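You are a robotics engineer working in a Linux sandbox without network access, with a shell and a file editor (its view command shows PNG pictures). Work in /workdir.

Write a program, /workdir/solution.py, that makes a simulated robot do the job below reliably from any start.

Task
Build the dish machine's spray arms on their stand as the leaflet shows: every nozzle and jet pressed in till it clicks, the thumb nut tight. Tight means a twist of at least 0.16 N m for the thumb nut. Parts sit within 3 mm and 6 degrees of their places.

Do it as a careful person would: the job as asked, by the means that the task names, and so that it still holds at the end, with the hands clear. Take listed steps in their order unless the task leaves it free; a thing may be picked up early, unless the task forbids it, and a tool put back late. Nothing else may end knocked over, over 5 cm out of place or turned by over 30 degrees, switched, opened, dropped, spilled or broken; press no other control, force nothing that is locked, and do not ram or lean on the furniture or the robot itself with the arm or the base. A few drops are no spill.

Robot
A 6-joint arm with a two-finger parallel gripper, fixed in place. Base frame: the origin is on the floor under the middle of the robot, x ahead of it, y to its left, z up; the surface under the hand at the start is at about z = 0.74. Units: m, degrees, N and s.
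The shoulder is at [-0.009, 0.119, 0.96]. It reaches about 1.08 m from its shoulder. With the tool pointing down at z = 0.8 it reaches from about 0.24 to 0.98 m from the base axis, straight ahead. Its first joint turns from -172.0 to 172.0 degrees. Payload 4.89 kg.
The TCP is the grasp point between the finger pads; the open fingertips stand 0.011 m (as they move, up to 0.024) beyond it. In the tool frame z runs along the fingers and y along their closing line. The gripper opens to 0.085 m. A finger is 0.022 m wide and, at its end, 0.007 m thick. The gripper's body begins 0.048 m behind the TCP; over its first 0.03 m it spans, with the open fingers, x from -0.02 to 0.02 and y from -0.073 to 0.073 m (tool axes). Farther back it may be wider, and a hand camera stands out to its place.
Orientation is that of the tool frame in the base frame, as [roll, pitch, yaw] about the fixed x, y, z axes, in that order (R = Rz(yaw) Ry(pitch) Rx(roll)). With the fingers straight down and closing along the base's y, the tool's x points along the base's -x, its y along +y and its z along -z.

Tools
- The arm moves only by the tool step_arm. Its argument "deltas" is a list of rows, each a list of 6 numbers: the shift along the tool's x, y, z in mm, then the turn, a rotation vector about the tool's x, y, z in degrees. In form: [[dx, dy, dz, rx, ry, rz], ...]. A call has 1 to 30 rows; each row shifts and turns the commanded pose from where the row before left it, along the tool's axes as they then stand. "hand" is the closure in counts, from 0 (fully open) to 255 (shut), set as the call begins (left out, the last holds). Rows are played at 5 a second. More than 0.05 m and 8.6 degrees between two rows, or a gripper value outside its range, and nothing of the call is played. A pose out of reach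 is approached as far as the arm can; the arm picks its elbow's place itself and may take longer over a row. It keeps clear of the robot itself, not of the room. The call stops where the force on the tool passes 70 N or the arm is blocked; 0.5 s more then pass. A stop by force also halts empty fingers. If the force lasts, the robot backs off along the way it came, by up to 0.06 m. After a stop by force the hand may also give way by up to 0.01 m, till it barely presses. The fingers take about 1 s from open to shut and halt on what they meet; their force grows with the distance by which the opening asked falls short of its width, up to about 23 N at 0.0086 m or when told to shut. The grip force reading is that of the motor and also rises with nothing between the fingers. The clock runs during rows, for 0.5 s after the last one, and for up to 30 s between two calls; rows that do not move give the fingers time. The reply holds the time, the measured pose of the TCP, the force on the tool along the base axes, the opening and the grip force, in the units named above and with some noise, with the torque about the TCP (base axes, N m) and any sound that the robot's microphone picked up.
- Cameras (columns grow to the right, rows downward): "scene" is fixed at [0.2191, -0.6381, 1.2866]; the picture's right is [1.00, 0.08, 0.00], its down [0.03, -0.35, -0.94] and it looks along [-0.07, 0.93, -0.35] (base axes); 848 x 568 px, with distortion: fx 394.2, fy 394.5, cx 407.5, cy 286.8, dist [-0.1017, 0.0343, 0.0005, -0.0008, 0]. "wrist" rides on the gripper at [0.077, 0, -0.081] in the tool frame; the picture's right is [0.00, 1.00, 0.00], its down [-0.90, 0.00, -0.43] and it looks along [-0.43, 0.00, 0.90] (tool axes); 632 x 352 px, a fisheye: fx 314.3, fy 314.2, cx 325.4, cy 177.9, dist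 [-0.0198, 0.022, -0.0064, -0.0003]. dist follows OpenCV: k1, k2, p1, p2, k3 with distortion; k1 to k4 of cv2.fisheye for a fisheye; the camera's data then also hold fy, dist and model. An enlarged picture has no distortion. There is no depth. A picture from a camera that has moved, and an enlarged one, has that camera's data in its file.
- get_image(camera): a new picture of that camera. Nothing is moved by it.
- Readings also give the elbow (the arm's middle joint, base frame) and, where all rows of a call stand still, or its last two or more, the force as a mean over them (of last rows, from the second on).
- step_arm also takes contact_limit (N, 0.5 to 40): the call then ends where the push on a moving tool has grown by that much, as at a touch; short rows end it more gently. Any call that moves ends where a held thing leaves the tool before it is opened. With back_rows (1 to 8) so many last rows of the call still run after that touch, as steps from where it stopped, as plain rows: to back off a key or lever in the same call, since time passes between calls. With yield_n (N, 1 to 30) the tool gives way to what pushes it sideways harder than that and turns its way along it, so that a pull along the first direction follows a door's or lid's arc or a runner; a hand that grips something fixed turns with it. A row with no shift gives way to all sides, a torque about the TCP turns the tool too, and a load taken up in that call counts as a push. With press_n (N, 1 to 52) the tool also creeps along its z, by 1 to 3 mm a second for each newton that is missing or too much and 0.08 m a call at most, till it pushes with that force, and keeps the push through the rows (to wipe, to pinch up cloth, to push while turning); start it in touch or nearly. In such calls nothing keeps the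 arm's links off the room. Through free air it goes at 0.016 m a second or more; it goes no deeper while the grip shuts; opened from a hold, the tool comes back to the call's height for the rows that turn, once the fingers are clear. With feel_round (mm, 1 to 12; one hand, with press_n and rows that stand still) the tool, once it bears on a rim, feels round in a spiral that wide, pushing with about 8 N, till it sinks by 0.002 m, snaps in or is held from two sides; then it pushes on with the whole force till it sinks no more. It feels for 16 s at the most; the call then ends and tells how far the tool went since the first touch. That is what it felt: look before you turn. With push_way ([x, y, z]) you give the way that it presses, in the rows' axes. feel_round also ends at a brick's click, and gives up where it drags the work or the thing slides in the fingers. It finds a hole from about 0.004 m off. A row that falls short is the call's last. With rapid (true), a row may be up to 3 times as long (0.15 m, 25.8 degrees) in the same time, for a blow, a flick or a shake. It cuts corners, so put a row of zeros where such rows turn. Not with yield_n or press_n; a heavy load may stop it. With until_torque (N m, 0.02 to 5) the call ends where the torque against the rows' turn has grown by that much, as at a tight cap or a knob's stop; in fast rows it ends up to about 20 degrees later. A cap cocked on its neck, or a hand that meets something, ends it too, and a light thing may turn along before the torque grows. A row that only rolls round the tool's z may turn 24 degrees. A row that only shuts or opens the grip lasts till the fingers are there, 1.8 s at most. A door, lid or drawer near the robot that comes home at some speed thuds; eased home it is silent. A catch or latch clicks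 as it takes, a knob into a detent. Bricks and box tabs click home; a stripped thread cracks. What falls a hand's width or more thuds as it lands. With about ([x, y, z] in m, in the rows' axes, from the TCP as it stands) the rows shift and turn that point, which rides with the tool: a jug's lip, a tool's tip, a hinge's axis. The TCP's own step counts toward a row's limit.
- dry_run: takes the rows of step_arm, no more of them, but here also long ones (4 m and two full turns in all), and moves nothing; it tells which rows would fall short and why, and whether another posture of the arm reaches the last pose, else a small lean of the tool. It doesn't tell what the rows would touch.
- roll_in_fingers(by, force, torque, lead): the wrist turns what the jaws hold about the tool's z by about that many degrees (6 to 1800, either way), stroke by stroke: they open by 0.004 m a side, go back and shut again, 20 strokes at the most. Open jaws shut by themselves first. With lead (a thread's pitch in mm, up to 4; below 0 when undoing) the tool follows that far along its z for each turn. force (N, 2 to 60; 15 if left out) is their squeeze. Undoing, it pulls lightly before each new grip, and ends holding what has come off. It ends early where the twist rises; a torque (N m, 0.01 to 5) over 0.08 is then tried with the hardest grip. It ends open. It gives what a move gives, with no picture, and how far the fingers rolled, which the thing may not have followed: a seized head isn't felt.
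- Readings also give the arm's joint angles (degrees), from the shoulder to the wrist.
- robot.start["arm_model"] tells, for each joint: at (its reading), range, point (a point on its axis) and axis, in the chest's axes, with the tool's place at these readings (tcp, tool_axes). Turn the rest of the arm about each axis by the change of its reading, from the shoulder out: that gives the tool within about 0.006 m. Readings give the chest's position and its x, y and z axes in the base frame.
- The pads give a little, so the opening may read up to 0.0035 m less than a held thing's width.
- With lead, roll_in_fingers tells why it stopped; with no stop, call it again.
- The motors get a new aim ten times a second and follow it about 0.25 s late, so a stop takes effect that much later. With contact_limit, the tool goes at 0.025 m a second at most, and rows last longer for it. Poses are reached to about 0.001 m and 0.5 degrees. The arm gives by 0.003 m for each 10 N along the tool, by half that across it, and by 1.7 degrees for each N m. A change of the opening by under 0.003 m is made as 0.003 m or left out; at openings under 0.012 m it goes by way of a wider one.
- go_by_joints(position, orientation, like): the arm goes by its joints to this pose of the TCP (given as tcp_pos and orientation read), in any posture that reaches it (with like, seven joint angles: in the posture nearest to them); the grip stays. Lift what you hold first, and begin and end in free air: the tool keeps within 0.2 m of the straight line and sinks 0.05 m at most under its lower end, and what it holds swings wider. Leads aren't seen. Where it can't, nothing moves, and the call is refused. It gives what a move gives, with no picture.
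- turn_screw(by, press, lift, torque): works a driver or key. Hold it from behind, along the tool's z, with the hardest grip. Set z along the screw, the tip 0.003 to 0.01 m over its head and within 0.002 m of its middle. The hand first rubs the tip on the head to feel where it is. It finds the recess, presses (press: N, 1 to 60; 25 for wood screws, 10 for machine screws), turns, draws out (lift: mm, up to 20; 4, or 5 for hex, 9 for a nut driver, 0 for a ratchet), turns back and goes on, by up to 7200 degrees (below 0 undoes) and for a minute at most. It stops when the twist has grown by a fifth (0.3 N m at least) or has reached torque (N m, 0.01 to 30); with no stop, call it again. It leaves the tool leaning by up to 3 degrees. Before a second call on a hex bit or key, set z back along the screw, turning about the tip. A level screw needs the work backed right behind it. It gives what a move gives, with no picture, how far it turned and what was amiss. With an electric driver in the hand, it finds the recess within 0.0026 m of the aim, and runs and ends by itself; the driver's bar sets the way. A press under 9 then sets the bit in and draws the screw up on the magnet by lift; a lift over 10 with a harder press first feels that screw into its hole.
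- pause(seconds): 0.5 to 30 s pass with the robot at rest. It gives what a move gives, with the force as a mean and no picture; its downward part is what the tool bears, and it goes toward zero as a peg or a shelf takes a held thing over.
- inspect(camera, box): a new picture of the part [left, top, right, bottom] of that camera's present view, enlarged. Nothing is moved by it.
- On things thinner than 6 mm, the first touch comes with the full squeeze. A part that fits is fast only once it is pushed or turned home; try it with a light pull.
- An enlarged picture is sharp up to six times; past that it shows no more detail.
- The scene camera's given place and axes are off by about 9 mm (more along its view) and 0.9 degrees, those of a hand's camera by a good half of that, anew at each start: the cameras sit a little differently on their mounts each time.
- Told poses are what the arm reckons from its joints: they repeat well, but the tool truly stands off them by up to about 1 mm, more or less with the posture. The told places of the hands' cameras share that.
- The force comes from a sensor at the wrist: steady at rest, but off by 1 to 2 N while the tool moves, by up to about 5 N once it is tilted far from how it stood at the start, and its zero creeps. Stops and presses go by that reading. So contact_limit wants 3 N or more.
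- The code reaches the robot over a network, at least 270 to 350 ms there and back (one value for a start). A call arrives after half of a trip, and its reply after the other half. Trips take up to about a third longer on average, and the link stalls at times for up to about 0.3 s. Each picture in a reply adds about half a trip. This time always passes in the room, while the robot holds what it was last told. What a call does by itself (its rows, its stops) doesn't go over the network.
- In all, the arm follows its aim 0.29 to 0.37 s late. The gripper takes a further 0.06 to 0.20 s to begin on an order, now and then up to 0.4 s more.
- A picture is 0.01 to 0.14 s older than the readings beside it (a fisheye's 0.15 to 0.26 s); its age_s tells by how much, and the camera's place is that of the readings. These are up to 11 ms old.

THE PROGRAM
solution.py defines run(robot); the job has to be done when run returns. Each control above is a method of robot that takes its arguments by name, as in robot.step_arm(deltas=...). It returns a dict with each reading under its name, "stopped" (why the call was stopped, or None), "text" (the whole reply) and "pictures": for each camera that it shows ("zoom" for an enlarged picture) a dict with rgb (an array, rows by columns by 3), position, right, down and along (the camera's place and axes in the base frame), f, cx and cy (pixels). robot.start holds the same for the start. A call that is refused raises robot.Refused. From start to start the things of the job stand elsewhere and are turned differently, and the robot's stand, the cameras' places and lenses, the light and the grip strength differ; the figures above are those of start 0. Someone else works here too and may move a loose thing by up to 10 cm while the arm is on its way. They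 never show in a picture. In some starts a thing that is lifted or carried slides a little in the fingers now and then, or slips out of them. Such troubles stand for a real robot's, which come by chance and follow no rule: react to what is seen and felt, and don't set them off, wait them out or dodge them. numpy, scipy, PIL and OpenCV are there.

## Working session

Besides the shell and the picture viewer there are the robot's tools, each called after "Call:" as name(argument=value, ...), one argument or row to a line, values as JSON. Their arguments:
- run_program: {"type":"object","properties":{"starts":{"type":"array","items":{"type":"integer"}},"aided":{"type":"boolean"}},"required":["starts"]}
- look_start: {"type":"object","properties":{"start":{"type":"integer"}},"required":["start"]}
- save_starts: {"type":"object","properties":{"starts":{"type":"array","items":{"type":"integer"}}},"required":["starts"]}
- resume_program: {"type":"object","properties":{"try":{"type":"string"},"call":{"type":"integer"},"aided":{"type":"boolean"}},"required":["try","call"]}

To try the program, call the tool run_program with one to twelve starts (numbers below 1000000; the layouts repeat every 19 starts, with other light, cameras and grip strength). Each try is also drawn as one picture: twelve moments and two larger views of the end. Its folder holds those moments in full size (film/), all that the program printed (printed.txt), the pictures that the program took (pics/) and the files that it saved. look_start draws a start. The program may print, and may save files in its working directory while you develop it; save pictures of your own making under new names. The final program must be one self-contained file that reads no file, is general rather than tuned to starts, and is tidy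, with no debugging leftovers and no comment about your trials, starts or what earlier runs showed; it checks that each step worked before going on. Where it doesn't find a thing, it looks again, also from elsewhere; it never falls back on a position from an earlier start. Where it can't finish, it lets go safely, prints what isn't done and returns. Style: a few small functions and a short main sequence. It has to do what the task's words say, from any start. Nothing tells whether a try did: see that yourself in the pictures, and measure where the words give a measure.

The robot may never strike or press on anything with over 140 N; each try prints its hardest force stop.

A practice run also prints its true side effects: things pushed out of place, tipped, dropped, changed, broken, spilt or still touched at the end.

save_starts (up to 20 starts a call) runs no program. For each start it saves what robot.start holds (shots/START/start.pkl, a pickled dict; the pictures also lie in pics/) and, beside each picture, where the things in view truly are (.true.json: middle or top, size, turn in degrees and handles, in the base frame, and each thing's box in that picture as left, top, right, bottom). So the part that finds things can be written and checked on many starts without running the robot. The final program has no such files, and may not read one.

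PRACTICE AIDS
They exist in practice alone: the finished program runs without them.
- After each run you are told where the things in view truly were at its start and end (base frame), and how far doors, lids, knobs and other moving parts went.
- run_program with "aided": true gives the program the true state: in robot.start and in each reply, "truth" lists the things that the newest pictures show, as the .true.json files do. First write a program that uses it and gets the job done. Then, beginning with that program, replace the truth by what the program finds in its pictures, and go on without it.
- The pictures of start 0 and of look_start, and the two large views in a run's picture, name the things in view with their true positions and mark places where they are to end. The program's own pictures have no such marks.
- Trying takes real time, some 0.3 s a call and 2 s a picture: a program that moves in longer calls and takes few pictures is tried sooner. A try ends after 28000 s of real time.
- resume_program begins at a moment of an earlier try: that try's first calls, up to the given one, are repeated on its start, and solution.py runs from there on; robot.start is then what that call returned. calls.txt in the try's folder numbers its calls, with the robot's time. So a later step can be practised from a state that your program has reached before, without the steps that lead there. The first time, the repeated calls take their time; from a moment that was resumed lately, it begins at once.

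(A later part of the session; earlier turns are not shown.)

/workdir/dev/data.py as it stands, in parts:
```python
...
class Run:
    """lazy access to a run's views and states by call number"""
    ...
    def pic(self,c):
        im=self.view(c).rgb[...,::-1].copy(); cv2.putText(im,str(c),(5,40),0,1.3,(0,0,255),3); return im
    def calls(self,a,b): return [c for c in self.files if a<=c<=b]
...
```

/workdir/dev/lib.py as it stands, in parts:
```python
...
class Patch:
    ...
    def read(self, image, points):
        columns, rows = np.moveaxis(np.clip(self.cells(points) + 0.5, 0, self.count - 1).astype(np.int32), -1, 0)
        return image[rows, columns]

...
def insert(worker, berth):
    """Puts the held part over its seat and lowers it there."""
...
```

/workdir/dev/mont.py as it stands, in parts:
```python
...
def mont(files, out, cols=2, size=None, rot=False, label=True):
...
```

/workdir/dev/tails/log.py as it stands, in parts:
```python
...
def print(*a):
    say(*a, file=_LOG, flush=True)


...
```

```bash
cd /workdir && cat dev/src/70_handle.py
```

```text
# ---------------------------------------------------------------- handling one part

DETENT = 5.0
THREAD_LEAD = 1.5
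NUT_TORQUE = 0.3


def measure_again(worker, thing):
    """Measures a part in a picture from where the hand is, together with the last view of it."""
    kind, others = thing.kind, worker.bench.others(thing)
    views = [thing.view, worker.arm.picture(thing.middle, 170 if kind in ARMS else 45)]
    hidden = [view.cover(others, thing.middle[2]) for view in views]
    doubt = (2, 0.1, 0.05, 1) if kind in ARMS else (2, 0.5, 1 if kind is NUT else 3, 4)
    in_sight = kind in ARMS or likeness(views[1], kind, thing.pose, False, hidden[1])[1] > 0.3
    if in_sight and fit(views[1:], kind, thing.pose, doubt, (3, 2, 1.2), hidden[1:])[1] < 0.35:
        raise Trouble(f"the {kind.name} is not where it was")
    thing.pose, _ = fit(views, kind, thing.pose, doubt, (3, 2, 1.2, 1), hidden)


def measure_in_hand(worker):
    """Finds how the part sits between the fingers, also if it has slid there; returns the picture."""
    arm, held, kind = worker.arm, worker.held, worker.held.kind
    worker.check_hold()
    if not -4.5 < arm.opening - kind.width < 2.5:
        raise Trouble(f"the {kind.name} is not held by its sides")
    view = arm.picture(apply(arm.pose, held.middle), 120 if kind in ARMS else 45)
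    hidden, fits = view.mask([apply(view.tool, solid) for solid in finger_boxes(kind.width - 1, kind.width - 1)]), []
    for slide, tilt in [(0, 0), *product((-6, 0, 6), (-15, 0, 15))]:
        guess = pose(held.middle + slide * unit(X + 0.76 * Z), turn(Y, tilt)) @ shifted(held.pose, -held.middle)
        fits.append(fit([view], kind, view.tool @ guess, (2, 1, 1, 4), (4, 3, 2, 1.2, 0.8), [hidden], view.tool[:3, 1]))
        if fits[0][1] > 0.65:
            break
    T, held.quality = max(fits, key=lambda result: result[1])
    if held.quality < 0.3:
        raise Trouble(f"the {kind.name} does not sit well in the fingers")
    held.pose = inverse(view.tool) @ T
    return view


def take(worker, thing, grip):
    """Grips a part that has just been examined, and lifts it."""
    arm, kind = worker.arm, thing.kind
    worker.travel(shifted(grip.tool, HOVER * Z), FULL_OPENING)
    planned = thing.middle, inverse(thing.pose) @ grip.tool
    measure_again(worker, thing)
    tool = shifted(grip.tool, thing.middle - planned[0]) if grip.rough else thing.pose @ planned[1]
    worker.travel(shifted(tool, 25 * Z), grip.opening)
    if arm.descend(tool) > 3:
        raise Trouble(f"the fingers met something over the {kind.name}")
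    arm.set_opening(0)
    held = inverse(arm.pose) @ thing.pose
    worker.held = Thing(kind, shifted(held, -apply(held, kind.middle)[1] * Y))
    worker.bench.forget(thing)
    worker.check_hold()
    arm.lift(30)
    if not grip.rough:
        measure_in_hand(worker)


def aim_for(worker, berth):
    """The tool pose that puts the held part in the berth, and how far above it the hand has to stop."""
    cost, tool, short = berth.best(worker.held.pose, near=worker.arm.pose)
    if np.isinf(cost):
        raise Trouble(f"the {berth.kind.name} cannot be put down the way it is held")
    return tool, short


def let_go(worker):
    """Opens the fingers a little and lifts them clear."""
    worker.arm.set_opening(worker.arm.opening + 9)
    worker.held = None
    worker.arm.lift(30)


def lay_down(worker, berth):
    """Sets the held part down on the bench by feel, and notes where it is then."""
    arm = worker.arm
    worker.travel(aim_for(worker, berth)[0])
    with suppress(Trouble):
        measure_in_hand(worker)
    worker.check_hold()
    tool, short = aim_for(worker, berth)
    worker.travel(tool)
    if not 1.5 < arm.descend(shifted(tool, -10 * Z), limit=4) < short + 24:
        raise Trouble(f"the bench was not felt under the {berth.kind.name}")
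    worker.check_hold()
    worker.bench.things.append(Thing(berth.kind, tool @ worker.held.pose))
    let_go(worker)


def hole_shift(worker, view, kind, seat):
    """How far the picture shows an arm's hole to be from its place in the plan."""
    carrier = worker.bench.of(PLUGS[kind])[0]
    hidden = view.cover(worker.bench.others(carrier) + [Thing(kind, view.tool @ worker.held.pose)], carrier.top)
    T, support = fit([view], carrier.kind, carrier.pose, (1.5, 0.1, 0.02, 0.5), (3, 2, 1.2, 1), [hidden])
    return (T @ inverse(carrier.pose) @ seat - seat)[:3, 3] * [1, 1, 0] * (support > 0.4)


def likeliest_offset(misses):
    """Where a hole most probably is, given the offsets at which it was not."""
    cells = np.stack(grid(np.linspace(-4, 4, 33), np.linspace(-4, 4, 33), [0]), 1)
    chance = np.exp(-dot(cells, cells) / 2.5)
    for miss in misses:
        chance *= 1 - 0.9 * np.exp(-(np.linalg.norm((cells - miss)[:, :2], axis=1) / 0.9) ** 4)
    return cells[chance.argmax()]


def sink(arm, goal, enough):
    """Lowers the tool as long as it gains depth, giving way to chamfers; returns the mm that are left."""
    left = arm.descend(goal, limit=4)
    for _ in range(12):
        if left < min(enough, 1):
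            break
        before, left = left, arm.descend(shifted(arm.aim, (goal - arm.aim)[2, 3] * Z), limit=5)
        if before - left < 0.35:
            break
    return left


def work_in(worker, tool, enough):
    """Lowers the held part toward a pose, and tries beside it where it sticks; True if it gets low enough."""
    arm, goal, misses = worker.arm, tool, []
    for attempt in range(10):
        left = sink(arm, goal, enough)
        worker.check_hold()
        if left < enough:
            return True
        if worker.held.kind in ARMS and left < 18:
            spindle, angle = worker.bench.stand[:3, 3], 0.7 * (attempt // 2 + 1) * (-1) ** attempt
            goal = pose(spindle, turn(Z, angle)) @ shifted(tool, -spindle)
        else:
            misses.append((arm.pose - tool)[:3, 3])
            goal = shifted(tool, likeliest_offset(misses))
        arm.land([shifted(arm.aim, 4 * Z), shifted(goal, (left + 2.5) * Z)])
    return False


def insert(worker, berth):
    """Puts the held part over its seat and lowers it there."""
    arm, kind = worker.arm, berth.kind
    entry = kind.band[0] if kind in PLUGS else SPINDLE.height - kind.seat
    for _ in range(4):
        worker.travel(shifted(aim_for(worker, berth)[0], (entry + 20) * Z))
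        view = measure_in_hand(worker)
        tool, short = aim_for(worker, berth)
        if turn_between(tool, arm.pose) > 10:
            continue
        if kind in PLUGS:
            tool = shifted(tool, hole_shift(worker, view, kind, berth.poses[0]))
        arm.move(shifted(tool, (entry + 4) * Z))
        depth, enough = (max(short, 2), DETENT + 2.5) if kind in PLUGS else (short - 1, entry - 1 if kind is NUT else short + 4)
        if work_in(worker, shifted(tool, depth * Z), enough - depth):
            return let_go(worker)
        arm.lift(max(tool[2, 3] + entry + 20 - arm.pose[2, 3], 20))
    raise Trouble(f"the {kind.name} would not go in")


def height_over_seat(worker, kind, seat):
    """Looks for a part on a seat; returns how many mm above home it is, or None if there is none."""
    bench, middle = worker.bench, apply(seat, kind.middle)
    view = worker.view(middle, *((330, 200) if kind in ARMS else (200, 50)), slant=40)
    hidden, results = view.cover(bench.things, middle[2] + 3), []
    for height in (0, 4, 8, 13):
        T, quality = fit([view], kind, shifted(seat, height * Z), (1, 3, 1, 0.5 if kind in ARMS else 25),
                         (3, 2, 1.2), [hidden])
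        if kind.tint:
            quality *= likeness(view, kind, T, blobs(view, kind, hidden), hidden)[0]
        results.append((quality * (np.linalg.norm((T - seat)[:2, 3]) < 3), (T - seat)[2, 3]))
    quality, height = max(results)
    return height if quality > 0.4 else None


def reach_from_above(worker, place, opening, headings):
    """Brings the hand, pointing straight down, over a place on the stand; returns the pose to go down to."""
    tools = aimed(place + fingertip(opening) * Z, headings, 0)
    site = Site(worker.planner, worker.bench.things, place)
    cost = worker.planner.strain(tools, HOVER) + turn_between(tools, worker.arm.pose) / 60
    cost[np.maximum(site.finger_rise(tools, opening, opening, 3), site.body_rise(tools)) > 0] = np.inf
    if np.isinf(cost.min()):
        raise Trouble("there is no room for the hand")
    worker.travel(tools[cost.argmin()], opening)
    return tools[cost.argmin()]


def press_home(worker, kind, seat):
    """Pushes a nozzle or jet with the shut fingertips until it has clicked."""
    arm = worker.arm
    tool = reach_from_above(worker, apply(seat, kind.height * Z), 0, np.arange(0, 360, 15))
    arm.heard.clear()
    if not -1.5 < arm.descend(shifted(tool, -3 * Z), limit=4) - 3 < DETENT + 3:
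        raise Trouble(f"no {kind.name} stands in the hole")
    for force in (20, 28, 38):
        arm.push(force)
        home = arm.pose[2, 3] - tool[2, 3] < 1.8
        if home and arm.heard:
            break
    arm.lift(50)
    if not home:
        raise Trouble(f"the {kind.name} did not click home")


def tighten(worker, seat, height):
    """Screws the nut down until it takes the torque, and sees that it is down then."""
    arm = worker.arm
    tool = reach_from_above(worker, apply(seat, (height + 4) * Z), NUT.width + 12, np.arange(0, 360, 15))
    if arm.descend(tool) > 3:
        raise Trouble("the fingers met something over the thumb nut")
    tight = any("torque" in (arm.call("roll_in_fingers", by=1800, force=15, torque=NUT_TORQUE, lead=THREAD_LEAD) or "")
                for _ in range(4))
    arm.lift(50)
    height = height_over_seat(worker, NUT, seat)
    if not tight or height is None or height > 2.5:
        raise Trouble("the thumb nut is not tight on its seat")


# ---------------------------------------------------------------- the job

def set_aside(worker, thing):
    """Moves a part that has just been examined to a free place where it is easy to grip; False if it is hemmed in."""
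    planner, bench = worker.planner, worker.bench
    for rough in (False,) if thing.kind in ARMS else (False, True):
        grips = clear_grips(planner, bench.things, thing, rough)
        for berth in spare_berths(planner, bench.others(thing), thing) if grips else ():
            grip = choose_grip(grips, thing, berth)
            if grip:
                take(worker, thing, grip)
                lay_down(worker, berth)
                return True
    return False


def bring_into_the_open(worker, thing):
    """Sets a part aside or, if it is hemmed in, one of its neighbours."""
    if set_aside(worker, thing):
        return
    distances = {other: np.linalg.norm(other.middle - thing.middle) for other in worker.bench.loose(*SMALL)}
    for other in sorted(distances, key=distances.get):
        if 0 < distances[other] < 80 and set_aside(worker, examine(worker, other)):
            return
    raise Trouble(f"there is no room to grip the {thing.kind.name}")


def recover(worker, trouble):
    """After a step has failed: gets the hand clear and empty, and notes where a lost part may be."""
    arm, bench = worker.arm, worker.bench
    print(f"Trying again, as {trouble}.")
    arm.lift(30)
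    if worker.holds():
        for berth in spare_berths(worker.planner, bench.things, Thing(worker.held.kind, arm.pose @ worker.held.pose)):
            if worker.holds():
                with suppress(Trouble):
                    lay_down(worker, berth)
    if worker.holds():
        raise Trouble(f"the {worker.held.kind.name} could not be put down")
    if worker.held:
        bench.last_seen[worker.held.kind], worker.held = apply(arm.pose, worker.held.middle), None


def is_in_the_way(worker, thing):
    """Whether a part would be hard to see or to grip once the things before it are on the stand."""
    bench = worker.bench
    built = built_before(bench, thing.kind)
    if bench.relief(built).near(thing.middle, 110) < bench.level + 40:
        return False
    grips = clear_grips(worker.planner, bench.of(STAND, SPINDLE, BOARD, LEAFLET) + built, thing)
    return not grips or grips[0].cost > 6 or bench.relief(built).near(thing.middle, 24) > bench.level + 40


def clear_the_stand(worker):
    """Moves the parts aside that the arms would come to lie over."""
    for _ in range(24):
        waiting = [thing for thing in worker.bench.loose(*SMALL) if thing.tries < 3 and is_in_the_way(worker, thing)]
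        if not waiting:
            return
        try:
            bring_into_the_open(worker, examine(worker, min(waiting, key=lambda thing: thing.tries)))
        except Trouble as trouble:
            recover(worker, trouble)
            take_stock(worker)


def deliver(worker, kind, seat):
    """Brings a loose part of that kind to the seat, by way of a better place on the bench if need be."""
    planner, bench = worker.planner, worker.bench

    def plan(thing):
        berth = seat_berth(planner, bench.others(thing), kind, seat)
        return berth, choose_grip(clear_grips(planner, bench.things, thing), thing, berth)

    for patience in (9, 12, 20):
        if not bench.loose(kind):
            raise Trouble(f"no loose {kind.name} was found")
        thing = min(bench.loose(kind), key=lambda thing: getattr(plan(thing)[1], "cost", 30) + 10 * thing.tries)
        thing = examine(worker, thing)
        berth, grip = plan(thing)
        if grip and grip.cost < patience:
            take(worker, thing, grip)
            return insert(worker, berth)
        bring_into_the_open(worker, thing)
    raise Trouble(f"the {kind.name} could not be brought to its place")


def make_fast(worker, kind, seat, height):
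    """Finishes a part that is that many mm above its seat."""
    if height is None:
        raise Trouble(f"the {kind.name} is not on its seat")
    if kind in PLUGS:
        press_home(worker, kind, seat)
    elif kind is NUT:
        tighten(worker, seat, height)
    elif height > 2.5:
        raise Trouble(f"the {kind.name} is not down on its seat")


def install(worker, kind, seat):
    """Seats one part and makes it fast, checking each step and trying again where one fails."""
    for attempt in range(10):
        try:
            height = height_over_seat(worker, kind, seat) if attempt else None
            if height is None:
                if attempt % 4 == 3:
                    sweep(worker)
                take_stock(worker)
                clear_the_stand(worker)
                deliver(worker, kind, seat)
                height = height_over_seat(worker, kind, seat)
            make_fast(worker, kind, seat, height)
            return worker.bench.things.append(Thing(kind, seat, seated=True))
        except Trouble as trouble:
            recover(worker, trouble)
    raise Trouble(f"the {kind.name} could not be fitted")


def stand_clear(worker):
    """Takes the hand up and away from the work."""
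    with suppress(Trouble):
        if worker.bench:
            worker.travel(high_pose(heading_of(worker.arm.pose[:3, 3])))


def run(robot):
    worker = Worker(robot)
    try:
        survey(worker)
        for kind in ORDER:
            for seat in seats(worker.bench, kind):
                install(worker, kind, seat)
        print("The spray arms are built.")
    except Trouble as trouble:
        left = [kind.name for kind in ORDER if not worker.bench or worker.bench.lacking(kind)]
        print(f"Stopped, as {trouble}. Not done: {', '.join(left)}.")
    stand_clear(worker)
```

```bash
cd /workdir && cat dev/tails/log.py dev/tails/trace.py dev/tails/bare.py dev/tails/exp.py; cat dev/data.py dev/ed.py dev/mont.py; ls runs | tail -20; df -h /workdir | tail -1
```

```text
import pickle, time, re
_LOG = open("trace.txt", "w")
say = print


def print(*a):
    say(*a, file=_LOG, flush=True)


np.set_printoptions(precision=1, suppress=True, linewidth=200)
_call = Arm.call
CALLS = [0]
VERBOSE = [False]


def _logged(self, control, **a):
    before = self.aim
    r = _call(self, control, **a)
    CALLS[0] += 1
    rd = self.reading
    if VERBOSE[0] or (r and 'as much as was asked' not in r):
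        opts = {k: v for k, v in a.items() if k != "deltas"}
        print(f"  [{CALLS[0]}] {control} n{len(a.get('deltas', []))} {opts} pos {self.pose[:3, 3]} F {np.array(rd['wrist_force'])} T {np.round(rd['torque'], 2).tolist()} w {self.opening:.1f} stop {r}")
    extra = [l for l in rd["text"].split("\n") if not re.match(r"(clock|tcp_pos|orientation|wrist_force|torque|gripper_|joint angles|elbow|chest)", l)]
    if extra and (VERBOSE[0] or any("heard" in l and "snap" not in l for l in extra)):
        print("     text:", " | ".join(extra)[:400])
    return r


Arm.call = _logged
_picture = Arm.picture


def _pic(self, *a):
    v = _picture(self, *a)
    CALLS[0] += 1
    v.name = CALLS[0]
    return v


Arm.picture = _pic


def show(name, view, things):
    s = 1
    im = view.rgb[..., ::-1].copy()
    for t in things:
        if t.kind.tint:
            for u, v in outline(view, t.kind, t.pose, 6)[1]:
                cv2.circle(im, (int(u * 16), int(v * 16)), 14, (0, 255, 0), -1, cv2.LINE_AA, 4)
        for m in t.kind.marks:
            for u, v in trace(view, t.pose, m, 6)[1]:
                if abs(u) < 2000 and abs(v) < 2000:
                    cv2.circle(im, (int(u * 16), int(v * 16)), 14, (255, 0, 255), -1, cv2.LINE_AA, 4)
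    cv2.imwrite(f"o_{CALLS[0]:03d}_{name}.png", im)


def rv(T):
    return Rotation.from_matrix(T[:3, :3]).as_rotvec(degrees=True)


def _wrap(name, before=None, after=None):
    f = globals()[name]

    def g(*a, **k):
        if before:
            print(f"[{CALLS[0]}] {name}", before(*a, **k))
        r = f(*a, **k)
        if after:
            s = after(r, *a, **k)
            if s is not None:
                print(f"[{CALLS[0]}] {name} ->", s)
        return r
    globals()[name] = g


def _th(t):
    return f"{t.kind.name} {t.middle} tilt {angle_between(t.axis, Z):.0f} q{t.quality:.2f}"


def _tool(T):
    return f"lean {lean_of(T):.0f}{'T' if T[2, 0] > 0 else 'U'}"


def _held(w):
    h = w.held
    return f"mid {h.middle} slant {np.degrees(np.arctan2(h.axis[0], -h.axis[2])):.1f} skew {np.degrees(h.axis[1]):.1f} q{h.quality:.2f} w{w.arm.opening:.1f}"


def _dump(w, name):
    b = w.bench
    pickle.dump((w.arm.camera.error, w.arm.camera.gain, b.top + b.bare, b.ground, [(x.kind.name, x.pose) for x in b.things]), open(name, "wb"))


def _inhand(r, w):
    show("hand", r, [Thing(w.held.kind, r.tool @ w.held.pose)])
    return _held(w)


def _again(r, w, t):
    return _th(t)


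def _survey(r, w):
    _dump(w, "bench.pkl")
    e = w.arm.camera.error
    return f"stand {w.bench.stand[:3, 3]} cam {e[:3, 3]} {rv(e)} counts {[len(w.bench.of(k)) for k in (BOARD, LEAFLET, *ORDER)]} cpu {time.process_time():.0f}"


_wrap("survey", after=_survey)
_wrap("search", before=None, after=lambda r, w, k: None if len(w.bench.loose(k)) == w.bench.lacking(k) else f"{k.name} {[x.middle for x in w.bench.loose(k)]} lacking {w.bench.lacking(k)}")
_wrap("sweep", before=lambda w, *a: "")
_wrap("examine", after=lambda r, w, t: _th(r))
_wrap("set_aside", before=lambda w, t: (_dump(w, f"b{CALLS[0]}.pkl"), t.kind.name)[1])
_wrap("take", before=lambda w, t, g: f"{_tool(g.tool)} cost {g.cost:.1f} room {g.opening - t.kind.width:.0f}{' ROUGH' if g.rough else ''} cover {pad_cover(t.kind, (inverse(g.tool) @ t.pose)[None])[0]}")
_wrap("measure_again", after=_again)
_wrap("measure_in_hand", before=None, after=_inhand)
_wrap("hole_shift", after=lambda r, *a: r)
_wrap("sink", after=lambda r, arm, goal, e: f"left {r:.1f} at {arm.pose[:2, 3]} track {(arm.pose - goal)[:2, 3]}")
_wrap("work_in", after=lambda r, w, tool, e: f"{r} {_tool(tool)} off {w.arm.pose[:3, 3] - tool[:3, 3]} enough {e:.1f} F {np.array(w.arm.reading['wrist_force'])}")
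_wrap("height_over_seat", after=lambda r, w, k, s: f"{k.name} {r if r is None else round(r, 1)}")
_wrap("press_home", after=lambda r, w, *a: f"{w.arm.heard}")
_wrap("install", after=lambda r, w, k, s: f"DONE {k.name} t {w.arm.reading['clock']:.0f} cpu {time.process_time():.0f}")
_push = Arm.push


def _pushed(self, force, poses=None, **o):
    p = self.pose
    _push(self, force, poses, **o)
    extra = [l for l in self.reading["text"].split("\n") if not re.match(r"(clock|tcp_pos|orientation|wrist_force|torque|gripper_|joint|elbow|chest|mean force)", l)]
    print(f"[{CALLS[0]}]   push {force} {o} moved {self.pose[:3, 3] - p[:3, 3]} z {self.pose[2, 3]:.1f} F {np.array(self.reading['wrist_force'])} {' '.join(extra)[:200]}")


Arm.push = _pushed


_pic0 = Arm.picture
_W = []
_init = Worker.__init__


def _init2(self, robot):
    _init(self, robot)
    _W.append(self)


Worker.__init__ = _init2
_STATES = {}


def _state():
    w = _W[-1] if _W else None
    if w and w.bench:
        _STATES[CALLS[0]] = dict(things=[(x.kind.name, x.pose, x.seated) for x in w.bench.things], aim=w.arm.aim, opening=w.arm.opening,
                                 held=w.held and (w.held.kind.name, w.held.pose))
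        pickle.dump(_STATES, open("states.pkl", "wb"))


_call1 = Arm.call


def _call2(self, control, **a):
    _state()
    return _call1(self, control, **a)


Arm.call = _call2
_wrap("lay_down", after=lambda r, w, b: f"{w.bench.things[-1].middle}")


_run = run


def run(robot):
    import traceback
    try:
        _run(robot)
    except Exception:
        print(traceback.format_exc())
        say(traceback.format_exc()[-600:])
    lines = open("trace.txt").read().split("\n")
    say("done", sum("DONE" in l for l in lines), "troubles", sum(l.startswith("Trying") for l in lines), "|", lines[-2][:150])


KINDS = {k.name: k for k in (STAND, SPINDLE, BOARD, LEAFLET, *ORDER)}


def load_worker(robot, folder, call):
    """The worker as it was after that call of an earlier try."""
    import os
    folder = "/workdir/runs/" + folder
    e, g, top, ground, th = pickle.load(open(folder + "/bench.pkl", "rb"))
    state = dict(things=[(a, b, False) for a, b in th], held=None, aim=None)
    if os.path.exists(folder + "/states.pkl"):
        states = pickle.load(open(folder + "/states.pkl", "rb"))
        state = states[min(k for k in states if k >= call)]
    start = pickle.load(open(f"/workdir/shots/{int(folder.split('start')[-1]) % 19}/start.pkl", "rb"))
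    w = Worker.__new__(Worker)
    arm = w.arm = Arm.__new__(Arm)
    arm.robot, arm.reading, arm.heard = robot, robot.start, []
    arm.aim = arm.pose if state["aim"] is None else state["aim"]
    arm.kinematics = Kinematics(start)
    arm.camera = Camera(start, pose(np.array(start["tcp_pos"]) * 1000, Rotation.from_euler("xyz", start["orientation"], degrees=True).as_matrix()))
    arm.camera.error, arm.camera.gain = e, g
    things = [Thing(KINDS[a], b, c) for a, b, c in state["things"]]
    b = w.bench = Bench(things[0])
    b.top, b.bare, b.ground, b.things = np.minimum(top, 1), np.maximum(top - 1, 0), ground, things
    w.planner, w.rng = Planner(arm.kinematics, b), np.random.default_rng(0)
    w.held = state["held"] and Thing(KINDS[state["held"][0]], state["held"][1])
    CALLS[0] = call
    _W.append(w)
    _dump(w, "bench.pkl")
    return w


def run(robot):
    survey(Worker(robot))
import sys, json, glob, pickle, cv2, numpy as np
sys.path.insert(0,'/workdir/dev')
import lib
from lib import *
from mont import mont
def load(path):
    path=path.replace('.png','')
    d=json.load(open(path+'.json'))
    for k in ('position','right','down','along'): d[k]=np.array(d[k],float)
    d['rgb']=cv2.imread(path+'.png')[...,::-1].copy()
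    return d
def start_of(n): return pickle.load(open(f'/workdir/shots/{n}/start.pkl','rb'))
def tool_of(s): return pose(np.array(s['tcp_pos'])*1000, Rotation.from_euler('xyz',s['orientation'],degrees=True).as_matrix())
def survey(n):
    s=start_of(n); cam=Camera(s,tool_of(s))
    files=[f for r in ('009','010','011','012') for f in sorted(glob.glob(f'/workdir/runs/{r}_start{n}/pics/*zoom.png'))]
    return [View(load(f),cam,85.0) for f in files]
def truth(n):
    out=[]
    for c in ('scene','wrist'):
        for t in json.load(open(f'/workdir/shots/{n}/pics/000_{c}.true.json'))['things']:
            if not any(t['name']==o['name'] and t['centre']==o['centre'] for o in out): out.append(t)
    return out
def overlay(view,things,im=None,col=(0,255,0),s=1):
    if im is None: im=cv2.resize(view.rgb[...,::-1],None,fx=s,fy=s,interpolation=cv2.INTER_CUBIC)
    for t in things:
        for solid in t.solids:
            px=(view.project(solid)+0.5)*s-0.5
            if np.abs(px).max()>5000: continue
            cv2.polylines(im,[cv2.convexHull(np.round(px*16).astype(np.int32))],True,col,1,cv2.LINE_AA,4)
        for m in t.kind.marks:
            px=(view.project(apply(t.pose,m))+0.5)*s-0.5
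            if np.abs(px).max()>5000: continue
            cv2.polylines(im,[np.round(px*16).astype(np.int32)],True,(255,0,255),1,cv2.LINE_AA,4)
    return im
def run_views(folder, n=None):
    n=int(folder.split('start')[-1].strip('/')) if n is None else n
    s=start_of(n%19)
    cam=Camera(s,tool_of(s))
    files=sorted(glob.glob(f'{folder}/pics/*zoom.png'),key=lambda f:int(f.split('/')[-1].split('_')[0]))
    vs=[View(load(f),cam,85.0) for f in files]
    for v,f in zip(vs,files): v.name=f.split('/')[-1][:3]
    return vs
def rv(T): return np.round(Rotation.from_matrix(T[:3,:3]).as_rotvec(degrees=True),2)
KINDS={k.name:k for k in (STAND,SPINDLE,BOARD,LEAFLET,*ORDER)}
def run_pics(folder):
    """views of a run by call number, with that run's calibration"""
    vs=run_views(folder)
    calls=[int(l.split()[0]) for l in open(folder+'/calls.txt') if 'inspect' in l]
    try:
        e,g,top,ground,th=pickle.load(open(folder+'/bench.pkl','rb'))
        vs[0].camera.error,vs[0].camera.gain=e,g
    except FileNotFoundError: th=[]
    return dict(zip(calls,vs)),[Thing(KINDS[a],b) for a,b in th]
def dots(im,view,pts,col=(0,255,0),s=1):
    for u,v in (view.project(pts)+0.5)*s-0.5:
        if abs(u)<3000 and abs(v)<3000: cv2.circle(im,(int(u*16),int(v*16)),12,col,-1,cv2.LINE_AA,4)

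class Run:
    """lazy access to a run's views and states by call number"""
    def __init__(self,folder):
        self.folder=folder=glob.glob(f'/workdir/runs/{folder}')[0]; n=int(folder.split('start')[-1])
        self.start=start_of(n%19); self.cam=Camera(self.start,tool_of(self.start))
        files=sorted(glob.glob(f'{folder}/pics/*zoom.png'),key=lambda f:int(f.split('/')[-1].split('_')[0]))
        self.files=dict(zip([int(l.split()[0]) for l in open(folder+'/calls.txt') if 'inspect' in l],files))
        self.cam.error,self.cam.gain,self.top,self.ground,_=pickle.load(open(folder+'/bench.pkl','rb'))
        self.states=pickle.load(open(folder+'/states.pkl','rb')); self.kin=Kinematics(self.start)
    def state(self,c): return self.states[min(k for k in self.states if k>=c)]
    def before(self,c): return self.states[max(k for k in self.states if k<c)]
    def view(self,c):
        c=max(k for k in self.files if k<=c); return View(load(self.files[c]),self.cam,self.state(c)['opening'])
    def bench(self,c,before=True):
        things=[Thing(KINDS[a],b,s) for a,b,s in (self.before(c) if before else self.state(c))['things']]
        b=Bench(things[0]); b.top,b.bare,b.ground,b.things=np.minimum(self.top,1),np.maximum(self.top-1,0),self.ground,things
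        return b
    def pic(self,c):
        im=self.view(c).rgb[...,::-1].copy(); cv2.putText(im,str(c),(5,40),0,1.3,(0,0,255),3); return im
    def calls(self,a,b): return [c for c in self.files if a<=c<=b]
np.set_printoptions(precision=1,suppress=True,linewidth=200)
def sub(p,a,b,new):
    p='/workdir/dev/'+p; s=open(p).read(); i=s.index(a); j=s.index(b,i) if b else len(s); open(p,'w').write(s[:i]+new+s[j:])
def rep(p,a,b):
    p='/workdir/dev/'+p; s=open(p).read(); assert a in s,a; open(p,'w').write(s.replace(a,b))
HD,SH,V,D,B,A,P,G,J,H=['src/'+x+'.py' for x in '00_head 10_shapes 20_vision 30_detect 35_bench 40_arm 50_plan 55_grip 60_job 70_handle'.split()]
T='tails/trace.py'
import sys, cv2, numpy as np
def mont(files, out, cols=2, size=None, rot=False, label=True):
    ims=[]
    for f in files:
        im=cv2.imread(f) if isinstance(f,str) else f
        if rot: im=im[::-1,::-1].copy()
        if size: 
            s=size/max(im.shape[:2]); im=cv2.resize(im,None,fx=s,fy=s,interpolation=cv2.INTER_AREA if s<1 else cv2.INTER_CUBIC)
        if label and isinstance(f,str): cv2.putText(im,f.split('/')[-1][:-4],(5,15),0,0.5,(0,0,255),1)
        ims.append(im)
    h=max(i.shape[0] for i in ims); w=max(i.shape[1] for i in ims)
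    rows=(len(ims)+cols-1)//cols
    M=np.zeros((rows*h,cols*w,3),np.uint8)
    for k,i in enumerate(ims): M[k//cols*h:k//cols*h+i.shape[0],k%cols*w:k%cols*w+i.shape[1]]=i
    cv2.imwrite(out,M)
if __name__=='__main__':
    mont(sys.argv[4:],sys.argv[1],int(sys.argv[2]),int(sys.argv[3]) or None)
024_start31
024_start32
024_start33
024_start34
024_start35
024_start36
024_start37
025_start0
025_start11
025_start5
026_start39
026_start40
026_start41
026_start42
026_start43
026_start44
026_start45
026_start46
026_start47
026_start48
/dev/vda        252G  6.6G   75G   9% /
```

```bash
cd /workdir && tail -30 runs/026_start48/trace.txt | cut -c1-260; tail -12 runs/026_start48/calls.txt | cut -c1-300; ls runs/026_start48 | grep -v "^o_" | head -30
```

```text
[247] lay_down -> [ 168.3 -802.8  751.1]
[251] examine -> wash nozzle [ 170.1 -802.7  751.7] tilt 90 q0.98
[251] take lean 30U cost 3.2 room 10 cover 9.0
[253] measure_again -> wash nozzle [ 170.  -802.7  751.4] tilt 90 q0.98
[258] measure_in_hand -> mid [-4.2 -0.2 19.4] slant 59.6 skew 0.2 q0.99 w19.6
[260] measure_in_hand -> mid [-4.  -0.2 19. ] slant 59.3 skew -0.0 q0.80 w19.6
[260] hole_shift -> [0.7 0.3 0. ]
[263] sink -> left 8.0 at [ 626.2 -335.1] track [-0.2 -0.2]
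[266] sink -> left 7.9 at [ 627.2 -334.4] track [0.1 0. ]
[269] sink -> left 8.0 at [ 626.5 -334. ] track [ 0.4 -0.1]
[272] sink -> left 8.0 at [ 626.4 -336.1] track [-0.7 -0.4]
[275] sink -> left 7.9 at [ 625.6 -334.4] track [0.2 0. ]
[279] sink -> left 3.5 at [ 627.8 -335.4] track [0.4 0. ]
[279] work_in -> True lean 59T off [ 1.4 -0.5  3.5] enough 4.4 F [-1.6 -1.7 -0.6]
[283] height_over_seat -> wash nozzle 7.2
[286]   push 20 {} moved [ 0.2 -0.5 -3.6] z 832.5 F [-3.8  3.7 20.3] 
[287] press_home -> ['snap']
[287] install -> DONE wash nozzle t 706 cpu 109
Trying again, as the wash nozzle is no longer there.
[292] height_over_seat -> wash nozzle None
Trying again, as the wash nozzle is no longer there.
Trying again, as the arm did not get there (None).
Trying again, as the arm did not get there (None).
Trying again, as the arm did not get there (None).
Trying again, as the arm did not get there (None).
Trying again, as the arm did not get there (None).
Trying again, as the arm did not get there (None).
Trying again, as the arm did not get there (None).
Trying again, as the arm did not get there (None).
Stopped, as the wash nozzle could not be fitted. Not done: wash nozzle, spacer sleeve, rinse arm, rinse jet, top washer, thumb nut.
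306 757.0 s step_arm
307 758.4 s step_arm
308 759.6 s step_arm
309 761.0 s step_arm
310 762.2 s step_arm
311 763.6 s step_arm
312 764.9 s step_arm
313 766.4 s step_arm
314 767.6 s step_arm
315 769.1 s step_arm
316 770.3 s step_arm
317 771.7 s step_arm
b234.pkl
b56.pkl
bench.pkl
calls.txt
film
film.png
pics
printed.txt
solution.py
states.pkl
trace.txt
```

```bash
cd /workdir && grep -n -v "no longer there" runs/026_start47/trace.txt | head -150 | cut -c1-200
```

```text
1:[17] sweep 
2:[33] survey -> stand [580.3 225.9 740.6] cam [ 6.8 -0.3 13.5] [0.4 0.1 0.2] counts [1, 1, 1, 1, 6, 1, 1, 4, 1, 2] cpu 30
3:[59] examine -> wash nozzle [621.2 131.1 751.1] tilt 90 q0.90
4:[59] set_aside wash nozzle
5:[59] take lean 8T cost 0.3 room 10 cover 12.0
6:[61] measure_again -> wash nozzle [621.4 131.1 750.1] tilt 90 q0.90
7:[66] measure_in_hand -> mid [-1.1  0.6 18.4] slant 97.2 skew 0.6 q0.98 w19.2
8:[68] measure_in_hand -> mid [-1.   0.6 18.4] slant 97.2 skew 0.6 q0.99 w19.2
9:[72] lay_down -> [564.3 377.9 750.6]
10:[76] examine -> rinse jet [571.4 200.1 756.7] tilt 91 q0.93
11:[76] set_aside rinse jet
12:[76] take lean 12U cost 17.1 room 12 ROUGH cover 8.0
13:[78] measure_again -> rinse jet [571.3 200.2 756.8] tilt 91 q0.93
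14:[85] measure_in_hand -> mid [-3.7  2.  25.2] slant -99.7 skew -36.3 q0.35 w17.7
15:[89] lay_down -> [252.3 593.9 748.6]
16:[93] examine -> thrust bearing [956.1  85.4 746. ] tilt 1 q0.94
17:[93] take lean 39T cost 3.9 room 10 cover 8.0
18:[95] measure_again -> thrust bearing [956.   85.3 746.5] tilt 2 q0.94
19:[100] measure_in_hand -> mid [-7.6  0.6 19.1] slant 39.5 skew -0.2 q1.00 w33.9
20:[102] measure_in_hand -> mid [-7.5  0.6 19.1] slant 39.4 skew -0.1 q0.94 w33.9
21:[106] sink -> left 2.1 at [574.7 229.1] track [-0.4 -0.4]
22:[106] work_in -> True lean 39T off [-0.4 -0.4  2.1] enough 5.0 F [-0.3 -0.8  5. ]
23:[110] height_over_seat -> thrust bearing 1.5
24:[110] install -> DONE thrust bearing t 302 cpu 60
25:[112] examine -> wash arm [438.9 364.1 751.6] tilt 0 q0.00
26:[112] take lean 30T cost 2.4 room 10 cover 18.0
27:[114] measure_again -> wash arm [439.  363.6 751.6] tilt 0 q0.00
28:[119] measure_in_hand -> mid [19.6  0.3 28. ] slant 30.3 skew 0.2 q0.97 w36.0
29:[121] measure_in_hand -> mid [19.4  0.4 28.3] slant 30.3 skew 0.2 q0.92 w36.0
30:[124] sink -> left 1.9 at [558.5 248.4] track [-0.2  0.2]
31:[124] work_in -> True lean 30T off [-0.2  0.2  1.9] enough 5.0 F [ 0.1 -0.1 -2.1]
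32:[128] height_over_seat -> wash arm 1.2
33:[128] install -> DONE wash arm t 355 cpu 68
34:[138] examine -> wash nozzle [567.4 -45.2 751.4] tilt 89 q0.96
35:[138] take lean 44U cost 2.9 room 10 cover 9.0
36:[140] measure_again -> wash nozzle [567.5 -45.  750.7] tilt 91 q0.96
37:[145] measure_in_hand -> mid [ 1.4  0.5 19. ] slant 43.3 skew -0.2 q0.91 w20.1
38:[147] measure_in_hand -> mid [ 1.3  0.4 19.1] slant 43.1 skew 0.1 q1.00 w20.1
39:[147] hole_shift -> [0.5 0.5 0. ]
40:[151] sink -> left 1.9 at [552.9 273.3] track [ 0.  -0.4]
41:[154] sink -> left 2.2 at [552.9 274.3] track [ 0.  -0.2]
42:[158] sink -> left 1.6 at [552.1 274. ] track [0.2 0.3]
43:[161] sink -> left 4.9 at [554.3 274.1] track [0.4 0.4]
44:[164] sink -> left 4.6 at [553.7 272.9] track [-0.2 -0.1]
45:[168] sink -> left 1.9 at [552.2 273. ] track [0.3 0.3]
46:[171] sink -> left 4.8 at [552.9 275.6] track [-0.5  0.4]
47:[177] sink -> left 2.1 at [552.4 272.5] track [-0.5  0.5]
48:[181] sink -> left 1.7 at [552.5 274.2] track [ 0.6 -0.8]
49:[184] sink -> left 1.5 at [551.4 273.9] track [0.3 0.4]
50:[185] work_in -> False lean 43T off [0.6 1.1 4.5] enough 1.2 F [-1.2 -1.   1.6]
51:[188] measure_in_hand -> mid [ 1.1  0.3 19.4] slant 44.1 skew 0.5 q1.00 w20.1
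52:[188] hole_shift -> [-0. -0.  0.]
53:[192] sink -> left 1.6 at [552.2 273.7] track [-0.4  0.3]
54:[196] sink -> left 1.8 at [553.5 273. ] track [0.4 0.1]
55:[200] sink -> left 1.5 at [552.5 272.6] track [0.2 0.2]
56:[203] sink -> left 1.5 at [553.6 274.3] track [0.3 0.1]
57:[206] sink -> left 4.3 at [550.9 272.7] track [-0.4 -0.2]
58:[209] sink -> left 1.9 at [552.7 274.9] track [0.4 0.2]
59:[212] sink -> left 4.2 at [551.3 273.9] track [-0.  -0.3]
60:[215] sink -> left 4.3 at [553.4 272.3] track [0.1 0.4]
61:[218] sink -> left 4.4 at [551.6 271.8] track [-0.2 -0.1]
62:[221] sink -> left 4.1 at [551.2 274.7] track [-0.4 -0.2]
63:[222] work_in -> False lean 44T off [ 2.2 -0.1  6.3] enough 1.3 F [-0.5 -1.3 -0.9]
64:[225] measure_in_hand -> mid [ 1.5  0.4 18.9] slant 43.1 skew 0.3 q1.00 w20.1
65:Trying again, as the wash nozzle cannot be put down the way it is held.
66:[228] measure_in_hand -> mid [ 1.3  0.5 18.9] slant 43.4 skew 0.1 q0.91 w20.1
67:[232] lay_down -> [156.3 641.9 750.6]
68:[234] height_over_seat -> wash nozzle None
69:[238] examine -> wash nozzle [157.  644.2 751.1] tilt 90 q0.98
70:[238] take lean 30U cost 3.2 room 10 cover 9.0
71:[240] measure_again -> wash nozzle [157.1 644.3 750.5] tilt 91 q0.98
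72:[245] measure_in_hand -> mid [-3.   0.5 19.1] slant 59.5 skew 0.1 q0.99 w20.1
73:[247] measure_in_hand -> mid [-6.4  0.  25.5] slant 52.5 skew 0.4 q0.81 w20.1
74:[247] hole_shift -> [-0.1  0.8  0. ]
75:[250] sink -> left 2.6 at [544.8 278.1] track [-0.4 -0.3]
76:[250] work_in -> True lean 53T off [-0.4 -0.3  2.6] enough 5.5 F [ 0.  -1.7  0.1]
77:[254] height_over_seat -> wash nozzle None
78:Trying again, as the wash nozzle is not on its seat.
79:[257] height_over_seat -> wash nozzle None
80:[263] sweep 
81:[297] search -> spacer sleeve [array([602.7,  64.3, 757.4]), array([579.3, 280.5, 753.6]), array([556.3, 302.2, 753.5]), array([531.5, 327.2, 753.6]), array([506.2, 353. , 753.6])] lacking 1
83:[308] sweep 
84:[350] search -> spacer sleeve [array([602.7,  64.3, 757.4]), array([531.5, 327.2, 753.6])] lacking 1
86:[371] sweep 
87:[461] search -> wash nozzle [array([712.4, 321.3, 750.3]), array([ 656.9, -100.5,  750.3]), array([ 775.2, -167.2,  750.4]), array([977.9, -15.8, 750.8]), array([565.3, 376.8, 750.6])] lacking 6
88:[461] search -> spacer sleeve [array([602.4,  64.4, 758. ]), array([637.2, 225.5, 753.6]), array([656.4, 206.1, 753.6])] lacking 1
90:[474] sweep 
91:[512] search -> spacer sleeve [array([602.9,  62.9, 758.5]), array([511.3, 349.4, 753.6]), array([530.7, 329.8, 753.6]), array([553.6, 306.8, 753.6]), array([639.1, 223.4, 753.6])] lacking 1
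93:[525] search -> spacer sleeve [array([602. ,  65.8, 758.3]), array([511.3, 349.4, 753.6])] lacking 1
95:[534] examine -> wash nozzle [565.  376.9 750.2] tilt 91 q0.98
96:[534] take lean 31U cost 4.2 room 10 cover 8.5
97:[536] measure_again -> wash nozzle [565.  376.9 750.2] tilt 91 q0.98
98:[541] measure_in_hand -> mid [-1.4  0.6 19.9] slant 59.2 skew -0.3 q0.95 w19.2
99:[544] measure_in_hand -> mid [-1.3  0.6 19.9] slant 59.1 skew -0.5 q0.82 w19.2
100:[544] hole_shift -> [0.1 0.1 0. ]
101:[547] sink -> left 6.4 at [529.6 265.8] track [ 0.2 -0.4]
102:[551] sink -> left 2.4 at [528.3 266.5] track [-0.9 -0.5]
103:[551] work_in -> True lean 59T off [-1.1  0.3  2.4] enough 2.5 F [-1.3 -3.3  0.1]
104:[555] height_over_seat -> wash nozzle 7.6
105:[558]   push 20 {} moved [-0.2  0.  -5.7] z 832.3 F [-4.1 -1.1 17.5] heard: snap
106:[559] press_home -> ['snap']
107:[559] install -> DONE wash nozzle t 1411 cpu 243
108:[559] search -> spacer sleeve [array([602. ,  65.8, 758.3]), array([503.4, 360.7, 753.6]), array([524.2, 339.3, 753.6]), array([546.8, 316.4, 753.6])] lacking 1
110:[568] examine -> wash nozzle [ 775.1 -167.   751.3] tilt 91 q1.00
111:[568] take lean 31U cost 3.2 room 10 cover 9.0
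112:[570] measure_again -> wash nozzle [ 775.2 -167.   750.8] tilt 91 q1.00
113:[575] measure_in_hand -> mid [-3.5  0.5 19.9] slant 59.3 skew -0.1 q0.99 w20.1
114:[577] measure_in_hand -> mid [-3.4  0.5 19.9] slant 59.2 skew -0.1 q0.93 w20.1
115:[577] hole_shift -> [0.1 0.4 0. ]
116:[580] sink -> left 8.2 at [629.5 186. ] track [-0.9 -0.4]
117:[584] sink -> left 3.5 at [631.1 186.8] track [0.4 0.4]
118:[584] work_in -> True lean 59T off [0.7 0.4 3.5] enough 4.3 F [-0.3 -1.7 -0.4]
119:[588] height_over_seat -> wash nozzle 6.0
120:[591]   push 20 {} moved [ 0.2  0.1 -5.5] z 832.2 F [-0.5 -1.5 18.6] heard: snap
121:[592] press_home -> ['snap']
122:[592] install -> DONE wash nozzle t 1498 cpu 262
123:[596] examine -> wash nozzle [977.5 -15.8 751.4] tilt 90 q0.97
124:[596] take lean 45U cost 3.4 room 10 cover 9.0
125:[598] measure_again -> wash nozzle [977.6 -15.9 750.7] tilt 91 q0.97
126:[603] measure_in_hand -> mid [ 1.5  0.6 19.7] slant 44.7 skew -0.6 q1.00 w20.1
127:[605] measure_in_hand -> mid [ 1.3  0.4 20.3] slant 43.4 skew 0.0 q1.00 w20.1
128:[605] hole_shift -> [0.4 0.4 0. ]
129:[608] sink -> left 1.8 at [517.7 307.9] track [-0.2  0.1]
130:[608] work_in -> True lean 43T off [-0.2  0.1  1.8] enough 2.0 F [ 0.1 -2.   5.3]
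131:[612] height_over_seat -> wash nozzle 10.8
132:[615]   push 20 {} moved [ 0.4  0.1 -7.1] z 832.6 F [-3.3 -1.5 15.1] heard: snap
133:[616] press_home -> ['snap']
134:[616] install -> DONE wash nozzle t 1560 cpu 271
135:[620] examine -> wash nozzle [711.9 321.3 751.5] tilt 90 q1.00
136:[620] set_aside wash nozzle
137:[620] take lean 8T cost 0.7 room 10 cover 12.0
138:[622] measure_again -> wash nozzle [711.9 321.5 750.7] tilt 90 q1.00
139:[627] measure_in_hand -> mid [ 0.1  0.5 12.9] slant 97.4 skew -0.1 q1.00 w19.5
140:[629] measure_in_hand -> mid [ 0.2  0.5 12.8] slant 97.1 skew -0.0 q0.99 w19.5
141:[633] lay_down -> [468.3 473.9 750.6]
142:[637] examine -> wash nozzle [469.1 473.8 751.3] tilt 91 q0.98
143:[637] take lean 31U cost 3.2 room 10 cover 9.0
144:[639] measure_again -> wash nozzle [469.1 473.7 751.1] tilt 91 q0.98
145:[644] measure_in_hand -> mid [-2.4  0.5 20.3] slant 59.1 skew -0.8 q0.98 w19.5
146:[646] measure_in_hand -> mid [-2.4  0.6 20.2] slant 59.1 skew -1.0 q0.84 w19.5
147:[646] hole_shift -> [0.2 0.2 0. ]
148:[650] sink -> left 2.9 at [663.7 162.7] track [0.4 0.1]
149:[650] work_in -> True lean 59T off [0.4 0.1 2.9] enough 3.3 F [ 0.1 -1.9  3.8]
150:[654] height_over_seat -> wash nozzle 7.0
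151:[657]   push 20 {} moved [ 0.3  0.4 -5.7] z 832.3 F [-3.7  0.  19.2] heard: snap
152:[658] press_home -> ['snap']
153:[658] install -> DONE wash nozzle t 1667 cpu 285
154:[662] examine -> top washer [695.7 239.  745.1] tilt 1 q0.93
155:[662] set_aside top washer
156:[662] take lean 30T cost 1.0 room 10 cover 6.0
```

```bash
cd /workdir/dev && cat > /tmp/a.py <<'E'
from data import *
r=Run('026_start47')
cs=r.calls(145,258)
print(cs)
mont([r.pic(c) for c in cs],'/workdir/v/a.png',4,420)
E
python3 -c "import sys; sys.path.insert(0,'.'); exec(open('/tmp/a.py').read())"; sed -n 1,200p /workdir/runs/026_start48/trace.txt | grep -n -B2 -A12 "survey" | cut -c1-200 | head -40
```

```text
[145, 147, 188, 225, 228, 234, 236, 238, 240, 245, 247, 254, 257]
1-[17] sweep 
2:[33] survey -> stand [ 544.3 -402.8  741.1] cam [2.6 0.9 3.6] [-0.5 -0.5 -0.1] counts [1, 1, 1, 1, 6, 1, 1, 4, 1, 2] cpu 28
3-[56] examine -> wash nozzle [ 389.5 -548.9  752.3] tilt 89 q0.94
4-[56] set_aside wash nozzle
5-[56] take lean 8U cost 0.4 room 10 cover 10.0
6-[58] measure_again -> wash nozzle [ 389.4 -548.9  752.3] tilt 89 q0.94
7-[63] measure_in_hand -> mid [ 1.8 -0.1 21.6] slant -98.6 skew 0.8 q0.99 w19.6
8-[65] measure_in_hand -> mid [ 1.9 -0.1 21.5] slant -98.6 skew 0.7 q1.00 w19.6
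9-[69] lay_down -> [  96.3 -706.8  751.1]
10-[73] examine -> thrust bearing [ 535.5 -580.   746.4] tilt 1 q0.82
11-[73] take lean 45T cost 2.9 room 10 cover 7.0
12-[75] measure_again -> thrust bearing [ 535.2 -580.2  745.4] tilt 1 q0.82
13-[80] measure_in_hand -> mid [-8.  -0.1 17. ] slant 42.2 skew 0.1 q1.00 w33.7
14-[82] measure_in_hand -> mid [-7.9 -0.2 17. ] slant 41.7 skew -0.5 q0.95 w33.7
```

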